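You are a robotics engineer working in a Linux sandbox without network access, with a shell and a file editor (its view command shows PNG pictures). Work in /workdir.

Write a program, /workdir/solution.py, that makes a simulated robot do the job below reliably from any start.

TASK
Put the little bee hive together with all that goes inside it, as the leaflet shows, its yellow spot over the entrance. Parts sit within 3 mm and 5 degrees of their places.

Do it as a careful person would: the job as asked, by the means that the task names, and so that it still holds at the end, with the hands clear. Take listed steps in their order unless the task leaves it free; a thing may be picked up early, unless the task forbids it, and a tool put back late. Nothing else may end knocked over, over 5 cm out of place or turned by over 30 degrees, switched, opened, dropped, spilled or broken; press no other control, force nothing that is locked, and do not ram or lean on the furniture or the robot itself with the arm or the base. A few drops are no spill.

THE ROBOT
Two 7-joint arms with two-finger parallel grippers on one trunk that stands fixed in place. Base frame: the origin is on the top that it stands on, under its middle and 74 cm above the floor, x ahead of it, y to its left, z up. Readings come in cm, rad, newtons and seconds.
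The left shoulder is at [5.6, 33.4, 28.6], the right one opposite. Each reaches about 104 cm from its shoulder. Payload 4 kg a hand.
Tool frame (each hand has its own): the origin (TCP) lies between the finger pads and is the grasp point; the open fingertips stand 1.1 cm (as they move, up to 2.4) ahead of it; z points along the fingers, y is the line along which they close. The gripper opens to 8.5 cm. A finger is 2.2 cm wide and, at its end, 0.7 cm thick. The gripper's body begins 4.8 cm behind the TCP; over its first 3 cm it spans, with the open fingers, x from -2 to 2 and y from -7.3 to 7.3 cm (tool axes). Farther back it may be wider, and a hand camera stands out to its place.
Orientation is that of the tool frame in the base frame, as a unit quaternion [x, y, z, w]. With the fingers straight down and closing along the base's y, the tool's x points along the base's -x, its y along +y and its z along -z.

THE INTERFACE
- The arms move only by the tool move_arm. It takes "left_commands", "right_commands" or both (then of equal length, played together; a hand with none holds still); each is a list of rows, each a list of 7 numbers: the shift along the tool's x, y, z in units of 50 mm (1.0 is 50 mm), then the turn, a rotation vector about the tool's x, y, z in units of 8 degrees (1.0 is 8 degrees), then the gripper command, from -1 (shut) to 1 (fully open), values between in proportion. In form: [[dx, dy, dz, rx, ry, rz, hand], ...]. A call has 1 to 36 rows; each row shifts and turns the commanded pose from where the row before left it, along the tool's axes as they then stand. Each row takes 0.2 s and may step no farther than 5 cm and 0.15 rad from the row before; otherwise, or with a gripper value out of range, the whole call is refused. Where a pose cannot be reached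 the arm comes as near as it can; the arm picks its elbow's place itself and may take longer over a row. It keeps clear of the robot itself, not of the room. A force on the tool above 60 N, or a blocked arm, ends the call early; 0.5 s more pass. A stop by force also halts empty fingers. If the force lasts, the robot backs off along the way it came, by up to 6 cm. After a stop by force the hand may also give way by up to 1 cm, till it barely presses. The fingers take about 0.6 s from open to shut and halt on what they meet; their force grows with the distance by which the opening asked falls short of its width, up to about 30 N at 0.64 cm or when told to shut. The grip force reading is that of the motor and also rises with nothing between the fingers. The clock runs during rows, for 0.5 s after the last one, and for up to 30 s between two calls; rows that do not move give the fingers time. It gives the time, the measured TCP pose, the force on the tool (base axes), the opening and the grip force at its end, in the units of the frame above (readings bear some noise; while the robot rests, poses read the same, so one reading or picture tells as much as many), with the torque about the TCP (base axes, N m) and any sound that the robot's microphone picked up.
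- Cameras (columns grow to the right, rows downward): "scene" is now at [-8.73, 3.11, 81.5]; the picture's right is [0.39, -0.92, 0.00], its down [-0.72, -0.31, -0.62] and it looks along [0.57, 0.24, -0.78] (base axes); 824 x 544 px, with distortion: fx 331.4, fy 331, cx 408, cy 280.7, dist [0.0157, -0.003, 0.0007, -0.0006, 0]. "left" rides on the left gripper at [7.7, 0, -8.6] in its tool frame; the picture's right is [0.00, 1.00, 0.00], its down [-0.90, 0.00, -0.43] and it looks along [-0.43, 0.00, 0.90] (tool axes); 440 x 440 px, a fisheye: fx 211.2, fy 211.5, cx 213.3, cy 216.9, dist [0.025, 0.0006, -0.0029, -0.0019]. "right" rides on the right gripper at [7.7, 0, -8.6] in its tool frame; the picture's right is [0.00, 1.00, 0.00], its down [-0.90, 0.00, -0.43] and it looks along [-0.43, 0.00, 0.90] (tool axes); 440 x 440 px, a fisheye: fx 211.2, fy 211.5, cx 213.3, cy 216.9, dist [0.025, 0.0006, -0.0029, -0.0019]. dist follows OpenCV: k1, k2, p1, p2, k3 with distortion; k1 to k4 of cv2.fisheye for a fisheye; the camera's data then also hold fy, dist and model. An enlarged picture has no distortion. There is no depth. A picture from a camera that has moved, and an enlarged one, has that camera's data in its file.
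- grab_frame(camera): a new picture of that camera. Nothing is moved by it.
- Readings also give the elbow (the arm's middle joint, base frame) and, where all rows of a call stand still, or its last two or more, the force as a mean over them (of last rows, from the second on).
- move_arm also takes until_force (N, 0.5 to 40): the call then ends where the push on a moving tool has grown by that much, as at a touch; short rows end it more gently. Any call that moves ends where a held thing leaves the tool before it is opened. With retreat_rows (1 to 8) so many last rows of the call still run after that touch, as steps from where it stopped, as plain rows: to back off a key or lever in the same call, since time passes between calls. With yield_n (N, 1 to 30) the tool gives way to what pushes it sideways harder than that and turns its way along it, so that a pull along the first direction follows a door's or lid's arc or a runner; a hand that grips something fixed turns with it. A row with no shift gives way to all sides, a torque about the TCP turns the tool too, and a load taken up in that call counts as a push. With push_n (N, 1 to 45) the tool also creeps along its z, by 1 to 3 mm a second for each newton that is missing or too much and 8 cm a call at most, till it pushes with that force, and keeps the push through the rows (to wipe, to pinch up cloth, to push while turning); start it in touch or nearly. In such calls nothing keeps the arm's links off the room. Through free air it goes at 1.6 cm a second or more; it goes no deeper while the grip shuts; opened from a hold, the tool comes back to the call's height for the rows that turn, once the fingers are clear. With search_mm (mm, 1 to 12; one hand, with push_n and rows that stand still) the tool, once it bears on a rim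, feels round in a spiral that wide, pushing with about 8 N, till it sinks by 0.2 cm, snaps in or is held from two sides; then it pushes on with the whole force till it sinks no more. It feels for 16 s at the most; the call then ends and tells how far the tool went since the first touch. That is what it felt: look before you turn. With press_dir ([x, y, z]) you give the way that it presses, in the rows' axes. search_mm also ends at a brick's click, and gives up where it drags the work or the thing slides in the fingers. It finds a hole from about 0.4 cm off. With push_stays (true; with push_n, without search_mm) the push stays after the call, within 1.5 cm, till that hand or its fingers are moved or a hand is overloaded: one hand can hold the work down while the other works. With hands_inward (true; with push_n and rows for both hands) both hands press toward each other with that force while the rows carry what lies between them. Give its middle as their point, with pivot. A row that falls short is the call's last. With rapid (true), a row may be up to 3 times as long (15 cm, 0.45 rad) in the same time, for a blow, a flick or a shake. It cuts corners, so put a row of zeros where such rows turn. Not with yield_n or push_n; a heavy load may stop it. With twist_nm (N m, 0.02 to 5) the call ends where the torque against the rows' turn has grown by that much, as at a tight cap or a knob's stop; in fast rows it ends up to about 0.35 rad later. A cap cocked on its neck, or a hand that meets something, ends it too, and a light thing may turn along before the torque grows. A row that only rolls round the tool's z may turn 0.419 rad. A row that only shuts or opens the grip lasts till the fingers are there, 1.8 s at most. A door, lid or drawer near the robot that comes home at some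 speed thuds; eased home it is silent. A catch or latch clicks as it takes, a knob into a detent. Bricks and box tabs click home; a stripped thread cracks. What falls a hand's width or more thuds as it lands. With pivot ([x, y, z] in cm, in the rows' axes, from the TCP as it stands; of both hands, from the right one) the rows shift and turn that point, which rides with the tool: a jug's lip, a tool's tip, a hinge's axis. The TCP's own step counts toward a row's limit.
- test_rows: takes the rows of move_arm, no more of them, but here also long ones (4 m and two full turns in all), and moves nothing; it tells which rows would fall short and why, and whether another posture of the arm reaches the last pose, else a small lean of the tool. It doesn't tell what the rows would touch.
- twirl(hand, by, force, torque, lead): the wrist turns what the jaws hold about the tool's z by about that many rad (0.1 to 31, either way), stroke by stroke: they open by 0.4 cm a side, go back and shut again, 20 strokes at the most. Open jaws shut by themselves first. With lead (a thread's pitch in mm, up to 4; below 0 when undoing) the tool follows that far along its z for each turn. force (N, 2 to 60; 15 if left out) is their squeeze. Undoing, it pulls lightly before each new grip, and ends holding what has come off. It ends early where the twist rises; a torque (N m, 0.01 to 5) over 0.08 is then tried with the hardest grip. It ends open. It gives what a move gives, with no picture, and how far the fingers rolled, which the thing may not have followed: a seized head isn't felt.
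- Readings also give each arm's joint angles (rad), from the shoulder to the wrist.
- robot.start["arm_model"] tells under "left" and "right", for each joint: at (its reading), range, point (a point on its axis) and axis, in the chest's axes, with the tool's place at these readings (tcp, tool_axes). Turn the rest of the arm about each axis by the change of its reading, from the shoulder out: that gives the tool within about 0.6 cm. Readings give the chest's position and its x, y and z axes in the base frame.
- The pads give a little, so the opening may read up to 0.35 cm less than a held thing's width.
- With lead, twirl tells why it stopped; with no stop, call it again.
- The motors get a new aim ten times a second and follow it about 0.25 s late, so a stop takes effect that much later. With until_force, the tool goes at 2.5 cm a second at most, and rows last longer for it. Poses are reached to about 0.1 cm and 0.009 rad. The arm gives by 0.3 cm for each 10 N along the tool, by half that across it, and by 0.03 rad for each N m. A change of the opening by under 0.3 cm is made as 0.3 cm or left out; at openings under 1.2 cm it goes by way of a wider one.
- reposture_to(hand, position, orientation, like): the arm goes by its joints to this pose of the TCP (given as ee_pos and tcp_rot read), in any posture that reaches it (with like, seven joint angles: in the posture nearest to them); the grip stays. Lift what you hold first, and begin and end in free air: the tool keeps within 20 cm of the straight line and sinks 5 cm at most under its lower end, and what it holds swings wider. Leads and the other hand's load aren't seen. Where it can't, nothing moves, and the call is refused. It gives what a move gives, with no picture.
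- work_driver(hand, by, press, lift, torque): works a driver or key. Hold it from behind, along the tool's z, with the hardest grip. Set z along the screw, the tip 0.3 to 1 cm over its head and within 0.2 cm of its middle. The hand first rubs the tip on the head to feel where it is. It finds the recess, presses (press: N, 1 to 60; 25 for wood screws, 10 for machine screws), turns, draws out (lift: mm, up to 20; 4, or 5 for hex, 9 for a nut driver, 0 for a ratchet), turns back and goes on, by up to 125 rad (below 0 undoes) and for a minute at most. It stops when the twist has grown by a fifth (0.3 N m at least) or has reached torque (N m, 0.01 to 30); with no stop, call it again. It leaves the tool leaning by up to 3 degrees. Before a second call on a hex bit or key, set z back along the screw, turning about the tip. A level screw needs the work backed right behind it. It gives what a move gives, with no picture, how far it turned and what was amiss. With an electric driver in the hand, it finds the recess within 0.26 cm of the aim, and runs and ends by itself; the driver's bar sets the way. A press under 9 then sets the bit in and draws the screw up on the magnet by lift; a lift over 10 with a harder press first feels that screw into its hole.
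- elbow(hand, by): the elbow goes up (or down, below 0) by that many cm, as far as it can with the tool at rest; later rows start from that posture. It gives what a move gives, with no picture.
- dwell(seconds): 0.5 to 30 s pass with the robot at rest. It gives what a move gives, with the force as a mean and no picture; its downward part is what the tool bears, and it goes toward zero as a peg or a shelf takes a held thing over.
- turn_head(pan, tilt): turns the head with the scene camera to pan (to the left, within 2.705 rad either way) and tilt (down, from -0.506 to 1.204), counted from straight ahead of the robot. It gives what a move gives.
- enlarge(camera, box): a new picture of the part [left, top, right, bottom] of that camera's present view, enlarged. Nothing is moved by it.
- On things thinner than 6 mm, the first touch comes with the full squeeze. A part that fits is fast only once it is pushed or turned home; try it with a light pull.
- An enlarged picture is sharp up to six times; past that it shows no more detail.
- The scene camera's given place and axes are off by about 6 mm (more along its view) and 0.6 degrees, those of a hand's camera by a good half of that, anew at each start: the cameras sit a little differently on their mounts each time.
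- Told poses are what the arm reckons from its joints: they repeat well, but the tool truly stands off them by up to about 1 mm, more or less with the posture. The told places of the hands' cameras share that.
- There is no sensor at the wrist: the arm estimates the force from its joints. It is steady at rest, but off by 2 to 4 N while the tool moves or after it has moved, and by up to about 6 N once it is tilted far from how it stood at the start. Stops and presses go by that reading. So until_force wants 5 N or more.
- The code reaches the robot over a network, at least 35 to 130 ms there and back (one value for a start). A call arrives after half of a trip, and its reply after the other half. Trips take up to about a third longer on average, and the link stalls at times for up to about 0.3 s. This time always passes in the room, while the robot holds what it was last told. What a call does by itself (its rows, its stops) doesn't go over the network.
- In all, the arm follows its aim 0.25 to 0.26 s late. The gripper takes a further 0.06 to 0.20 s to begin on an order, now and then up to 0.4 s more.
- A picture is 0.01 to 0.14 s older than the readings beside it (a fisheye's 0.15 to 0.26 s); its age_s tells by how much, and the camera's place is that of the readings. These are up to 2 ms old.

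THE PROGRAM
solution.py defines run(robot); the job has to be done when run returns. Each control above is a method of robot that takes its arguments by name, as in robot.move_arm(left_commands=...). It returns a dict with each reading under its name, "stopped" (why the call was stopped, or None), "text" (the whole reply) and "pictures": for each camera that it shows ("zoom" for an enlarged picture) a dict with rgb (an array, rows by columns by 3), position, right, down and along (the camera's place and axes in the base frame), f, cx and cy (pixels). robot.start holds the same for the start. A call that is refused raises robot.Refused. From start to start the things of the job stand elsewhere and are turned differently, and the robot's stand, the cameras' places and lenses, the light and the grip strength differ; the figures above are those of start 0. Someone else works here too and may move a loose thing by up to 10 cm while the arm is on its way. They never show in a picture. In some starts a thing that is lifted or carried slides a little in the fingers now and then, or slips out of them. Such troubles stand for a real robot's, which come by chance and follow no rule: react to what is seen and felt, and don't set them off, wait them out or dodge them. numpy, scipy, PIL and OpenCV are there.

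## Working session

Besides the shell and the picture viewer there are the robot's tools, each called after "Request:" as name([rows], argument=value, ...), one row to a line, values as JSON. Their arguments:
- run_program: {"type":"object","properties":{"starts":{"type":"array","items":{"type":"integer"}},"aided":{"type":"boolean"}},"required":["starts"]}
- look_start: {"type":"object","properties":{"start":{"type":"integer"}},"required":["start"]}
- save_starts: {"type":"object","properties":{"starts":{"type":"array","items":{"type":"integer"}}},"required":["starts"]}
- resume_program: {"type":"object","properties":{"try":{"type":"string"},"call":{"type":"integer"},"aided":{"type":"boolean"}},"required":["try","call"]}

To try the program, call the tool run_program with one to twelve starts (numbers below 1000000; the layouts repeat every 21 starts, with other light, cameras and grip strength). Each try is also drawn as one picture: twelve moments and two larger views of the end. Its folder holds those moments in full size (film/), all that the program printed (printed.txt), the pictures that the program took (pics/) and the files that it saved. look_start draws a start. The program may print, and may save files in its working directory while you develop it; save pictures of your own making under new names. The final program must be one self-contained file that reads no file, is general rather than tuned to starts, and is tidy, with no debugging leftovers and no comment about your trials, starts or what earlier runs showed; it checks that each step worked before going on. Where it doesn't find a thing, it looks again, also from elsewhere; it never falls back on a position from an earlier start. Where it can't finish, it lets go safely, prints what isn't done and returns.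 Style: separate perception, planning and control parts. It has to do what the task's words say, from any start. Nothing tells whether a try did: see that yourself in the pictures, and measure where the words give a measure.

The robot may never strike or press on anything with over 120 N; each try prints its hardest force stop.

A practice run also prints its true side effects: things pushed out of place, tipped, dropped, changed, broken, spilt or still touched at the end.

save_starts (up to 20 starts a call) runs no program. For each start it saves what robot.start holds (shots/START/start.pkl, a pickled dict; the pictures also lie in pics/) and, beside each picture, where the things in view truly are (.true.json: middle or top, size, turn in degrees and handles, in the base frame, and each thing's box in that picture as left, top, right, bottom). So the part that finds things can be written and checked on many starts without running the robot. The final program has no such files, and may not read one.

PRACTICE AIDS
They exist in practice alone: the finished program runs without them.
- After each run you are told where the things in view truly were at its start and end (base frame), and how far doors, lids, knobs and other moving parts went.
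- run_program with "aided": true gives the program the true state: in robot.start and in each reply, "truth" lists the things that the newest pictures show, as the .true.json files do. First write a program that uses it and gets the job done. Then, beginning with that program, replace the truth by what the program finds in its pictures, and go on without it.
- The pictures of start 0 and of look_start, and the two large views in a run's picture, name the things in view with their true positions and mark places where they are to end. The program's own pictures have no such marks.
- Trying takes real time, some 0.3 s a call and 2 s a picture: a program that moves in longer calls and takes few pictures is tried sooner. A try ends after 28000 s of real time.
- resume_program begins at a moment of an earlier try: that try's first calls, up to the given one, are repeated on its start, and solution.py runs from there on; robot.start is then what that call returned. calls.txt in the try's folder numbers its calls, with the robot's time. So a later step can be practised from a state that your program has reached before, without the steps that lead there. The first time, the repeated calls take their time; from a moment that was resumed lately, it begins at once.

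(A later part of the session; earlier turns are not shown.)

Request:
run_program(starts=[1,2,3,4], aided=true)

```text
start 1: the program ran to its end; ended at 380 s after 232 calls; force stops 0; side effects: none; picture: runs/010_start1/film.png
truly, at the start (base frame, cm): entrance block middle [74.5, 8.5, 1.6], turned 90.0 degrees; hive body middle [54.5, -14.0, 5.9], turned 90.0 degrees; wax frame middle [71.5, -26.0, 6.0], turned 90.0 degrees; wax frame middle [71.5, -21.0, 6.0], turned 90.0 degrees; wax frame middle [71.5, -16.0, 6.0], turned 90.0 degrees; wax frame middle [71.5, -11.0, 6.0], turned 90.0 degrees; queen excluder middle [71.5, -6.0, 7.0], turned 90.0 degrees; frame feeder middle [72.0, 29.0, 4.7], turned 90.0 degrees; fondant block middle [73.0, 0.5, 4.3], turned 90.0 degrees; crown board middle [72.0, 45.0, 2.8], turned 90.0 degrees; queen cell plug middle [74.5, 17.0, 3.0], turned 90.0 degrees; feed hole cork middle [74.5, 22.2, 2.0], turned 90.0 degrees; hive roof middle [55.0, 42.0, 4.5], turned 90.0 degrees; hive leaflet middle [35.5, 22.3, 13.3], turned 91.0 degrees; hive floor middle [58.3, 13.0, 2.7], turned 90.0 degrees; hive board middle [63.0, 13.0, 1.8], turned 90.0 degrees
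truly, at the end (base frame, cm): hive body middle [54.3, 1.3, 8.5], turned 91.0 degrees; wax frame middle [54.5, -5.4, 9.4], turned 91.0 degrees; wax frame middle [54.4, -2.9, 9.4], turned 91.0 degrees; wax frame middle [54.3, -1.5, 10.1], turned 91.0 degrees; wax frame middle [54.3, -0.1, 9.4], turned 91.0 degrees; queen excluder middle [50.8, 7.5, 15.2], turned 91.0 degrees; frame feeder middle [54.3, 7.4, 10.7], turned 91.0 degrees; fondant block middle [53.6, 3.8, 16.0], turned 91.0 degrees; crown board middle [55.8, 23.1, 2.8], turned 171.0 degrees; queen cell plug middle [61.0, 14.2, 2.8], turned -116.0 degrees; feed hole cork middle [57.0, 18.8, 1.9], turned 91.0 degrees; hive roof middle [71.7, 22.9, 6.5], turned 122.0 degrees; hive leaflet middle [35.5, 22.2, 13.3], turned 91.0 degrees; hive floor middle [55.5, 1.4, 2.7], turned 91.0 degrees; jar of marmalade middle [14.0, 60.0, 17.0], turned -10.0 degrees
.0211081 ] [-0.9, 0.2, -0.2]
   jaw 3.8000000000000003 3.85 0.0 [0.5, 2.0, -0.5] None
   SLID 323.0 feed hole cork [ -0.05  -0.03 -13.63   0.    -0.1 ] [56.9 18.   2.   9.   0. ]
    heard: thud
   placed 325.8 [([56.9, 18.0, 2.0], 90.0, 0)]
   want [57.  18.  16.6]
queen cell plug
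   jaw 0 2.2 34.4 [-0.7, 0.8, -0.9] None
   MOVED 344.0 crown board [53.4 14.7  9.3 16.3  8.6] [55.8 23.1  2.8 17.1 17.9]
   MOVED 344.0 feed hole cork [56.9 18.   2.   9.   0. ] [57.  18.8  1.9  9.1  0. ]
   MOVED 345.2 queen excluder [50.7  7.9 14.8  9.1  8.4] [50.7  7.8 15.   9.1  7.9]
   mv 347.3 left [56.37 10.25 17.96] -> [56.43 10.25 18.69] [-2.4, 1.2, 13.5] 2.2 None
   down to [6.23626002e-02 7.52888068e-33 6.29990647e-01] [-2.4, 1.2, 13.5]
   jaw 2.8000000000000003 2.75 0.1 [0.9, 0.3, 0.6] None
   mv 350.6 left [56.43 10.26 21.7 ] -> [56.44 10.29 20.89] [1.3, -0.5, -2.5] 2.75 None
   MOVED 350.6 queen excluder [50.6  7.7 15.   9.1  7.9] [50.6  7.6 15.3  9.1  7.4]
   MOVED 350.6 queen cell plug [57.1 10.3 15.4  8.9  0. ] [ 61.   14.2   2.8 -11.4  18. ]
    heard: thud
   placed 352.1 [([61.0, 14.2, 2.8], -114.0, 180)]
   want [57.   10.25 16.6 ]
hive roof
   jaw 0 1.8 33.9 [1.7, 0.4, -0.8] None
   MOVED 368.7 queen excluder [50.6  7.6 15.3  9.1  7.4] [50.6  7.6 14.8  9.1  8.4]
   MOVED 368.7 fondant block [53.   1.8 17.8 10.4  0.1] [53.1  0.9 17.8  9.3  0. ]
   mv 372.3 left [57.   13.   21.76] -> [56.92 13.01 22.7 ] [1.0, -0.5, -0.3] 1.8 stopped in row 9 (left hand): the force on the tool changed by as much as was asked; the commanded pose now lies on the row's line, as far along as the tool got
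   MOVED 372.3 queen excluder [50.6  7.6 14.8  9.1  8.4] [50.6  7.7 14.6  9.   9. ]
   MOVED 372.3 fondant block [53.1  0.9 17.8  9.2  0. ] [53.1  0.6 18.1  9.2  0.7]
   down to [-0.08        0.01        2.13932204] [1.0, -0.5, -0.3]
   jaw 2.75 2.73 0.1 [2.1, -0.7, -0.2] None
   MOVED 373.2 fondant block [53.1  0.6 18.1  9.2  0.7] [53.2  0.7 17.9  9.1  0.3]
   SLID 373.2 hive roof [ 1.3   2.23 -4.79  2.    4.4 ] [58.2 15.2 13.6 11.   4.5]
   MOVED 374.6 queen excluder [50.3  7.4 14.6  9.1  8.8] [50.8  7.5 15.2  9.1  7.4]
   MOVED 374.6 fondant block [53.2  0.7 17.9  9.1  0.3] [53.6  3.8 16.   9.1  7.4]
   MOVED 374.6 hive roof [58.2 15.2 13.6 11.   4.5] [66.4 13.5 11.3 13.  10. ]
   MOVED 376.2 hive roof [66.4 13.5 11.3 13.  10. ] [71.7 22.9  6.5 12.2 15.7]
   placed 376.2 [([71.7, 22.9, 6.5], 122.0, 157)]
   want [57.  13.  19.8]
   end 379.9 [([71.7, 22.9, 6.5], 122.0, 157)]

start 2: the program ran to its end; ended at 378 s after 237 calls; force stops 0; side effects: none; picture: runs/010_start2/film.png
truly, at the start (base frame, cm): entrance block middle [69.5, 13.5, 1.6], turned 90.0 degrees; hive body middle [49.5, -9.0, 5.9], turned 90.0 degrees; wax frame middle [66.5, -21.0, 6.0], turned 90.0 degrees; wax frame middle [66.5, -16.0, 6.0], turned 90.0 degrees; wax frame middle [66.5, -11.0, 6.0], turned 90.0 degrees; wax frame middle [66.5, -6.0, 6.0], turned 90.0 degrees; queen excluder middle [66.5, -1.0, 7.0], turned 90.0 degrees; frame feeder middle [67.0, 34.0, 4.7], turned 90.0 degrees; fondant block middle [68.0, 5.5, 4.3], turned 90.0 degrees; crown board middle [67.0, 50.0, 2.8], turned 90.0 degrees; queen cell plug middle [69.5, 22.0, 3.0], turned 90.0 degrees; feed hole cork middle [69.5, 27.2, 2.0], turned 90.0 degrees; hive roof middle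 [50.0, 47.0, 4.5], turned 90.0 degrees; hive leaflet middle [28.2, 25.1, 13.3], turned 93.0 degrees; hive floor middle [53.3, 18.0, 2.7], turned 90.0 degrees; hive board middle [58.0, 18.0, 1.8], turned 90.0 degrees
truly, at the end (base frame, cm): hive body middle [48.4, 0.8, 8.5], turned 92.0 degrees; wax frame middle [48.7, -6.0, 9.4], turned 92.0 degrees; wax frame middle [48.6, -3.2, 9.4], turned 92.0 degrees; wax frame middle [48.5, -0.7, 9.4], turned 92.0 degrees; wax frame middle [48.4, 2.1, 9.4], turned 92.0 degrees; queen excluder middle [48.3, 3.9, 8.2], turned 92.0 degrees; frame feeder middle [48.0, 6.5, 14.8], turned 89.0 degrees; fondant block middle [48.7, -2.0, 16.0], turned 104.0 degrees; crown board middle [51.9, 18.7, 8.6], turned 92.0 degrees; queen cell plug middle [54.8, 24.6, 4.4], turned -51.0 degrees; feed hole cork middle [51.2, 24.8, 4.4], turned 65.0 degrees; hive roof middle [51.9, 20.1, 10.2], turned 92.0 degrees; hive leaflet middle [28.2, 25.1, 13.3], turned 93.0 degrees; hive floor middle [49.7, 0.9, 2.7], turned 92.0 degrees; hive board middle [58.0, 18.0, 1.8], turned 90.0 degrees
1.61 None
   placed 294.3 [([52.0, 18.2, 8.9], 90.0, 44)]
   want [45.9 18.  17.2]
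feed hole cork
   jaw 0 3.2 29.9 [1.4, 1.2, 1.4] None
   down to [-6.60994335e-02  7.30907254e-33 -1.41108105e-01] [-0.4, 0.8, 0.9]
   jaw 3.8000000000000003 3.75 0.1 [0.5, 0.9, 0.5] None
   SLID 317.5 feed hole cork [ 1.00e-02  1.11e+00 -1.11e+01  1.00e-01  4.40e+00] [51.9 24.1  4.4  9.1  4.4]
    heard: thud
   placed 320.3 [([51.9, 24.1, 4.4], 91.0, 44)]
   want [52.  23.  16.6]
queen cell plug
   jaw 0 2.21 30.3 [0.6, 2.2, -0.4] None
   mv 344.3 left [51.37 15.25 17.96] -> [51.34 15.29 18.28] [0.7, 3.1, 5.8] 2.21 None
   down to [-0.0276374   0.04        0.21999065] [0.7, 3.1, 5.8]
   jaw 2.8000000000000003 2.76 0.0 [1.3, 4.6, 1.7] None
   SLID 345.7 queen cell plug [  3.7    8.28 -10.29 -11.9   10.4 ] [55.7 23.7  4.7 -2.9 10.4]
   MOVED 345.7 feed hole cork [51.8 24.1  4.4  9.1  4.4] [51.6 24.1  4.4  7.9  4.4]
   placed 348.5 [([55.7, 23.7, 4.6], -30.0, 104)]
   want [52.   15.25 16.6 ]
hive roof
   jaw 0 1.79 30.1 [1.0, 0.9, 0.5] None
   mv 366.4 left [52.   18.   26.06] -> [52.13 18.3  26.14] [-0.3, 8.1, -1.7] 1.79 None
   MOVED 366.4 frame feeder [48.3  7.1 14.7  8.7  3.2] [48.1  6.5 15.1  8.9  3.4]
   MOVED 366.4 fondant block [48.8  2.6 17.8  9.1  0. ] [48.8 -0.8 16.7  9.1  6.5]
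   MOVED 368.7 hive body [48.5  1.2  8.5  9.1  0. ] [48.4  0.8  8.5  9.2  0. ]
   MOVED 368.7 wax frame [48.7 -5.6  9.4  9.1  0. ] [48.7 -6.   9.4  9.2  0.1]
   MOVED 368.7 queen excluder [48.4  4.3  8.2  9.1  0.1] [48.3  3.9  8.2  9.2  0.1]
   MOVED 368.7 fondant block [48.8 -0.8 16.7  9.1  6.5] [48.7 -2.  16.  -9.8  9. ]
   mv 370.4 left [52.   18.   21.76] -> [52.05 18.07 24.46] [0.4, 1.3, -1.9] 1.79 stopped in row 6 (left hand): the force on the tool changed by as much as was asked; the commanded pose now lies on the row's line, as far along as the tool got
   MOVED 370.4 fondant block [48.7 -2.  16.  -9.8  9. ] [48.7 -2.  16.  10.1  9. ]
   down to [0.05       0.07       3.89932204] [0.4, 1.3, -1.9]
   jaw 2.75 2.76 0.0 [0.5, 1.4, 0.7] None
   MOVED 371.3 crown board [52.  18.1  8.8  9.   4.3] [51.9 18.7  8.6  9.2  4.2]
   MOVED 371.3 queen cell plug [55.7 23.6  4.6 -3.1 10.3] [54.8 24.6  4.4 -5.1  9.3]
   MOVED 371.3 feed hole cork [51.6 24.1  4.4  7.9  4.3] [51.2 24.8  4.4  6.5  4.2]
   SLID 371.3 hive roof [-0.21  1.79 -9.93  0.2   3.4 ] [51.9 20.1 10.2  9.2  3.9]
   placed 374.1 [([51.9, 20.1, 10.2], 92.0, 39)]
   want [52.  18.  19.8]
   end 377.8 [([51.9, 20.1, 10.2], 92.0, 39)]

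start 3: the program ran to its end; ended at 397 s after 249 calls; force stops 0; side effects: none; picture: runs/010_start3/film.png
truly, at the start (base frame, cm): entrance block middle [69.5, 13.5, 1.6], turned 90.0 degrees; hive body middle [49.5, -9.0, 5.9], turned 90.0 degrees; wax frame middle [66.5, -21.0, 6.0], turned 90.0 degrees; wax frame middle [66.5, -16.0, 6.0], turned 90.0 degrees; wax frame middle [66.5, -11.0, 6.0], turned 90.0 degrees; wax frame middle [66.5, -6.0, 6.0], turned 90.0 degrees; queen excluder middle [66.5, -1.0, 7.0], turned 90.0 degrees; frame feeder middle [67.0, 34.0, 4.7], turned 90.0 degrees; fondant block middle [68.0, 5.5, 4.3], turned 90.0 degrees; crown board middle [67.0, 50.0, 2.8], turned 90.0 degrees; queen cell plug middle [69.5, 22.0, 3.0], turned 90.0 degrees; feed hole cork middle [69.5, 27.2, 2.0], turned 90.0 degrees; hive roof middle [50.0, 47.0, 4.5], turned 90.0 degrees; hive leaflet middle [28.0, 21.8, 13.3], turned 86.0 degrees; hive floor middle [53.3, 18.0, 2.7], turned 90.0 degrees; hive board middle [58.0, 18.0, 1.8], turned 90.0 degrees
truly, at the end (base frame, cm): entrance block middle [57.8, 13.5, 2.8], turned 90.0 degrees; hive body middle [52.0, 18.0, 8.5], turned 90.0 degrees; wax frame middle [52.0, 11.2, 9.4], turned 90.0 degrees; wax frame middle [52.1, 14.0, 9.4], turned 90.0 degrees; wax frame middle [52.0, 16.7, 9.4], turned 90.0 degrees; wax frame middle [51.9, 19.4, 9.4], turned 90.0 degrees; queen excluder middle [52.1, 21.1, 8.2], turned 90.0 degrees; frame feeder middle [52.0, 24.1, 10.6], turned 90.0 degrees; fondant block middle [52.1, 24.1, 10.7], turned 93.0 degrees; crown board middle [52.0, 18.0, 15.4], turned 90.0 degrees; feed hole cork middle [52.1, 23.0, 15.7], turned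 90.0 degrees; hive roof middle [52.0, 18.0, 16.3], turned 90.0 degrees; hive floor middle [53.3, 18.0, 2.7], turned 90.0 degrees; hive leaflet middle [28.0, 21.8, 13.3], turned 86.0 degrees; hive board middle [58.0, 18.0, 1.8], turned 90.0 degrees
   placed 193.3 [([66.5, -21.0, 6.0], 90.0, 0), ([52.1, 13.9, 9.4], 90.0, 0), ([52.0, 16.8, 9.4], 90.0, 0), ([51.9, 19.5, 9.4], 90.0, 0)]
   want [52.  13.9 14.3]
wax frame
   jaw 0 1.4 40.8 [-1.3, -0.7, 2.5] None
   down to [0.00265874 0.02       0.32277775] [-0.8, 0.0, 2.6]
   jaw 1.7999999999999998 1.75 0.1 [-0.7, -1.4, 3.0] None
   placed 223.0 [([52.0, 11.1, 9.4], 90.0, 0), ([52.1, 14.0, 9.4], 90.0, 0), ([52.0, 16.7, 9.4], 90.0, 0), ([51.9, 19.4, 9.4], 90.0, 0)]
   want [52.  11.2 14.3]
frame feeder
   jaw 0 4.2 40.8 [-0.1, 0.7, 3.9] None
   down to [-0.01354869 -0.05        0.66455121] [-0.7, 1.0, 0.2]
   jaw 4.8 4.8 0.0 [-0.7, 1.0, 0.8] None
   SLID 250.8 frame feeder [-0.02  0.1  -0.5   0.    0.  ] [52.  24.  10.7  9.   0. ]
   placed 253.3 [([52.0, 24.0, 10.7], 90.0, 0)]
   want [52.   23.95 14.3 ]
fondant block
   jaw 3.6 3.6 0.1 [-0.2, 1.4, 0.6] None
   jaw 3.25 3.27 0.0 [-0.2, 1.5, 0.6] None
   jaw 2.95 3.08 7.5 [-0.4, 1.7, 1.1] None
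   mv 277.3 left [51.39 23.95 16.19] -> [51.41 23.84 16.93] [-0.8, 1.9, 0.1] 3.0 stopped in row 14 (left hand): the force on the tool changed by as much as was asked; the commanded pose now lies on the row's line, as far along as the tool got
   down to [ 0.02390057 -0.11        1.9388919 ] [-0.8, 1.9, 0.1]
   jaw 3.8000000000000003 3.75 0.0 [-0.8, 1.2, 0.8] None
   SLID 278.5 fondant block [-0.01  0.23 -1.68  0.3  -0.1 ] [52.1 24.1 10.7  9.3  0. ]
   placed 281.3 [([52.1, 24.1, 10.7], 93.0, 0)]
   want [52.   23.95 13.9 ]
crown board
   jaw 0 0.6 39.4 [0.4, 0.1, 0.4] None
   down to [ 0.05        0.01       -0.01448585] [0.5, 0.3, 2.2]
   jaw 1.6 1.6 0.2 [-0.4, 0.6, 0.8] None
   placed 309.5 [([52.1, 17.9, 15.4], 90.0, 0)]
   want [45.9 18.  17.2]
feed hole cork
   jaw 0 3.2 40.8 [-1.4, 1.2, -0.3] None
   down to [0.10390057 0.02       0.1088919 ] [-0.9, 1.5, 5.0]
   jaw 3.8000000000000003 3.85 0.0 [-1.2, 1.2, 1.8] None
   placed 336.8 [([52.1, 23.0, 15.7], 90.0, 0)]
   want [52.  23.  16.6]
queen cell plug
   jaw 0 2.2 40.5 [-0.8, 1.0, 2.2] None
   down to [ 0.1023626  -0.04        0.00999065] [-0.2, 1.3, 0.9]
   jaw 2.8000000000000003 2.85 0.1 [-0.1, 1.3, 0.9] None
   placed 364.8 [([52.0, 15.2, 14.7], 90.0, 0)]
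   want [52.   15.25 16.6 ]
hive roof
   jaw 0 1.8 40.2 [-0.2, 0.0, 7.4] None
   down to [-0.03        0.02        0.08932204] [-0.9, 0.5, 1.9]
   jaw 2.75 2.73 0.1 [-0.2, 0.7, 0.6] None
   placed 393.6 [([52.0, 18.0, 16.3], 90.0, 0)]
   want [52.  18.  19.8]
   end 397.3 [([52.0, 18.0, 16.3], 90.0, 0)]

start 4: the program ran to its end; ended at 378 s after 230 calls; force stops 0; side effects: hv cell on the floor; picture: runs/010_start4/film.png
truly, at the start (base frame, cm): entrance block middle [69.5, 13.5, 1.6], turned 90.0 degrees; hive body middle [49.5, -9.0, 5.9], turned 90.0 degrees; wax frame middle [66.5, -21.0, 6.0], turned 90.0 degrees; wax frame middle [66.5, -16.0, 6.0], turned 90.0 degrees; wax frame middle [66.5, -11.0, 6.0], turned 90.0 degrees; wax frame middle [66.5, -6.0, 6.0], turned 90.0 degrees; queen excluder middle [66.5, -1.0, 7.0], turned 90.0 degrees; frame feeder middle [67.0, 34.0, 4.7], turned 90.0 degrees; fondant block middle [68.0, 5.5, 4.3], turned 90.0 degrees; crown board middle [67.0, 50.0, 2.8], turned 90.0 degrees; queen cell plug middle [69.5, 22.0, 3.0], turned 90.0 degrees; feed hole cork middle [69.5, 27.2, 2.0], turned 90.0 degrees; hive roof middle [50.0, 47.0, 4.5], turned 90.0 degrees; hive leaflet middle [28.9, 24.6, 13.3], turned 85.0 degrees; hive floor middle [53.3, 18.0, 2.7], turned 90.0 degrees; hive board middle [58.0, 18.0, 1.8], turned 90.0 degrees
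truly, at the end (base frame, cm): entrance block middle [57.1, 3.5, 2.8], turned 111.0 degrees; hive body middle [49.9, 7.1, 8.5], turned 99.0 degrees; wax frame middle [51.7, 4.4, 7.0], turned -177.0 degrees; wax frame middle [46.0, 3.1, 9.9], turned 9.0 degrees; wax frame middle [50.0, 4.7, 7.0], turned 3.0 degrees; wax frame middle [65.3, -6.1, 6.0], turned 91.0 degrees; queen excluder middle [49.5, 10.2, 8.2], turned 99.0 degrees; frame feeder middle [48.5, 12.9, 14.6], turned 99.0 degrees; fondant block middle [58.3, -4.3, 4.3], turned 101.0 degrees; crown board middle [58.4, 23.9, 3.4], turned 127.0 degrees; feed hole cork middle [53.9, 22.8, 1.9], turned -50.0 degrees; hive roof middle [57.3, 23.1, 12.6], turned 43.0 degrees; hive leaflet middle [28.9, 24.6, 13.3], turned 85.0 degrees; hive board middle [58.0, 18.0, 1.8], turned 90.0 degrees
53.9 22.8  2.  -5.  18. ]
   SLID 366.2 hive roof [ 0.   -0.97 -0.05  0.    3.1 ] [51.9 17.1 21.6  9.   3.1]
   MOVED 366.2 hive floor [51.  10.8  2.7  9.8  0. ] [51.1  7.2  2.7  9.8  0. ]
    heard: thud, thud, thud
   MOVED 367.4 crown board [56.  23.6  4.9 11.7  1.8] [55.8 23.6  4.8 11.8  1.2]
   MOVED 367.4 queen cell plug [202.1 -18.6 -72.9  10.4   9. ] [195.2   8.7 -72.9  10.4   9. ]
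   mv 370.0 left [52.   18.   21.76] -> [52.04 18.07 22.4 ] [0.5, 4.3, -0.1] 1.81 stopped in row 9 (left hand): the force on the tool changed by as much as was asked; the commanded pose now lies on the row's line, as far along as the tool got
   MOVED 370.0 hive body [50.   3.7 12.5  9.9  2.9] [50.   4.1 12.2  9.9  2.7]
   MOVED 370.0 queen excluder [49.3  9.5  8.4  9.9  2.8] [49.3  9.7  7.8  9.9  2.6]
   MOVED 370.0 frame feeder [49.7  5.5 20.8  9.9  4.6] [49.6  6.3 20.4  9.9  4.4]
   MOVED 370.0 queen cell plug [195.2   8.7 -72.9  10.4   9. ] [191.6  24.1 -72.9  -6.8   9. ]
   SLID 370.0 hive roof [-0.17 -0.75  0.14  0.1   2.  ] [51.9 16.4 18.1  9.1  5.1]
   down to [0.04       0.07       1.83932204] [0.5, 4.3, -0.1]
   jaw 2.75 2.75 0.2 [1.2, 4.2, 1.9] None
   SLID 371.0 hive roof [-0.46  0.03 -0.02  0.1   0.1 ] [51.4 16.3 18.1  9.2  5.2]
   MOVED 372.4 hive body [50.   4.2 12.1  9.9  2.5] [50.   5.  11.4  9.8  1.9]
   MOVED 372.4 wax frame [51.2  3.1  8.6 17.6  7.7] [51.3  3.3  8.2 17.4  7.9]
   MOVED 372.4 wax frame+ [46.1  0.  11.9  0.9  2.3] [46.   0.9 11.6  0.8  1.7]
   MOVED 372.4 queen excluder [49.3  9.7  7.8  9.9  2.6] [49.4  9.6  7.8  9.8  2. ]
   MOVED 372.4 frame feeder [49.6  6.6 20.2  9.9  4.4] [49.4  8.3 19.2  9.8  3.9]
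   MOVED 372.4 hive roof [51.4 16.3 18.1  9.2  5.2] [51.9 16.6 18.3  9.1  5.5]
   MOVED 374.0 hive body [50.   5.  11.4  9.8  1.9] [49.9  7.1  8.5  9.9  0. ]
   MOVED 374.0 wax frame [51.3  3.3  8.2 17.4  7.9] [ 51.7   4.4   7.  -17.7   8.5]
   MOVED 374.0 wax frame+ [46.   0.9 11.6  0.8  1.7] [46.   3.1  9.9  0.9  0.2]
   MOVED 374.0 wax frame++ [51.2  3.8  6.5 -0.6  7.9] [50.   4.7  7.   0.3  8.5]
   MOVED 374.0 queen excluder [49.4  9.6  7.8  9.8  2. ] [49.5 10.2  8.2  9.9  0. ]
   MOVED 374.0 frame feeder [49.4  8.3 19.2  9.8  3.9] [48.5 12.9 14.6  9.9  3.8]
   MOVED 374.0 crown board [55.7 23.7  4.8 11.8  1.2] [58.4 23.9  3.4 12.7  0.6]
   MOVED 374.0 hive roof [51.9 16.6 18.3  9.1  5.5] [57.3 23.1 12.6  4.3  4.4]
   placed 374.0 [([57.3, 23.1, 12.6], 43.0, 44)]
   want [52.  18.  19.8]
   end 377.8 [([57.3, 23.1, 12.6], 43.0, 44)]
```

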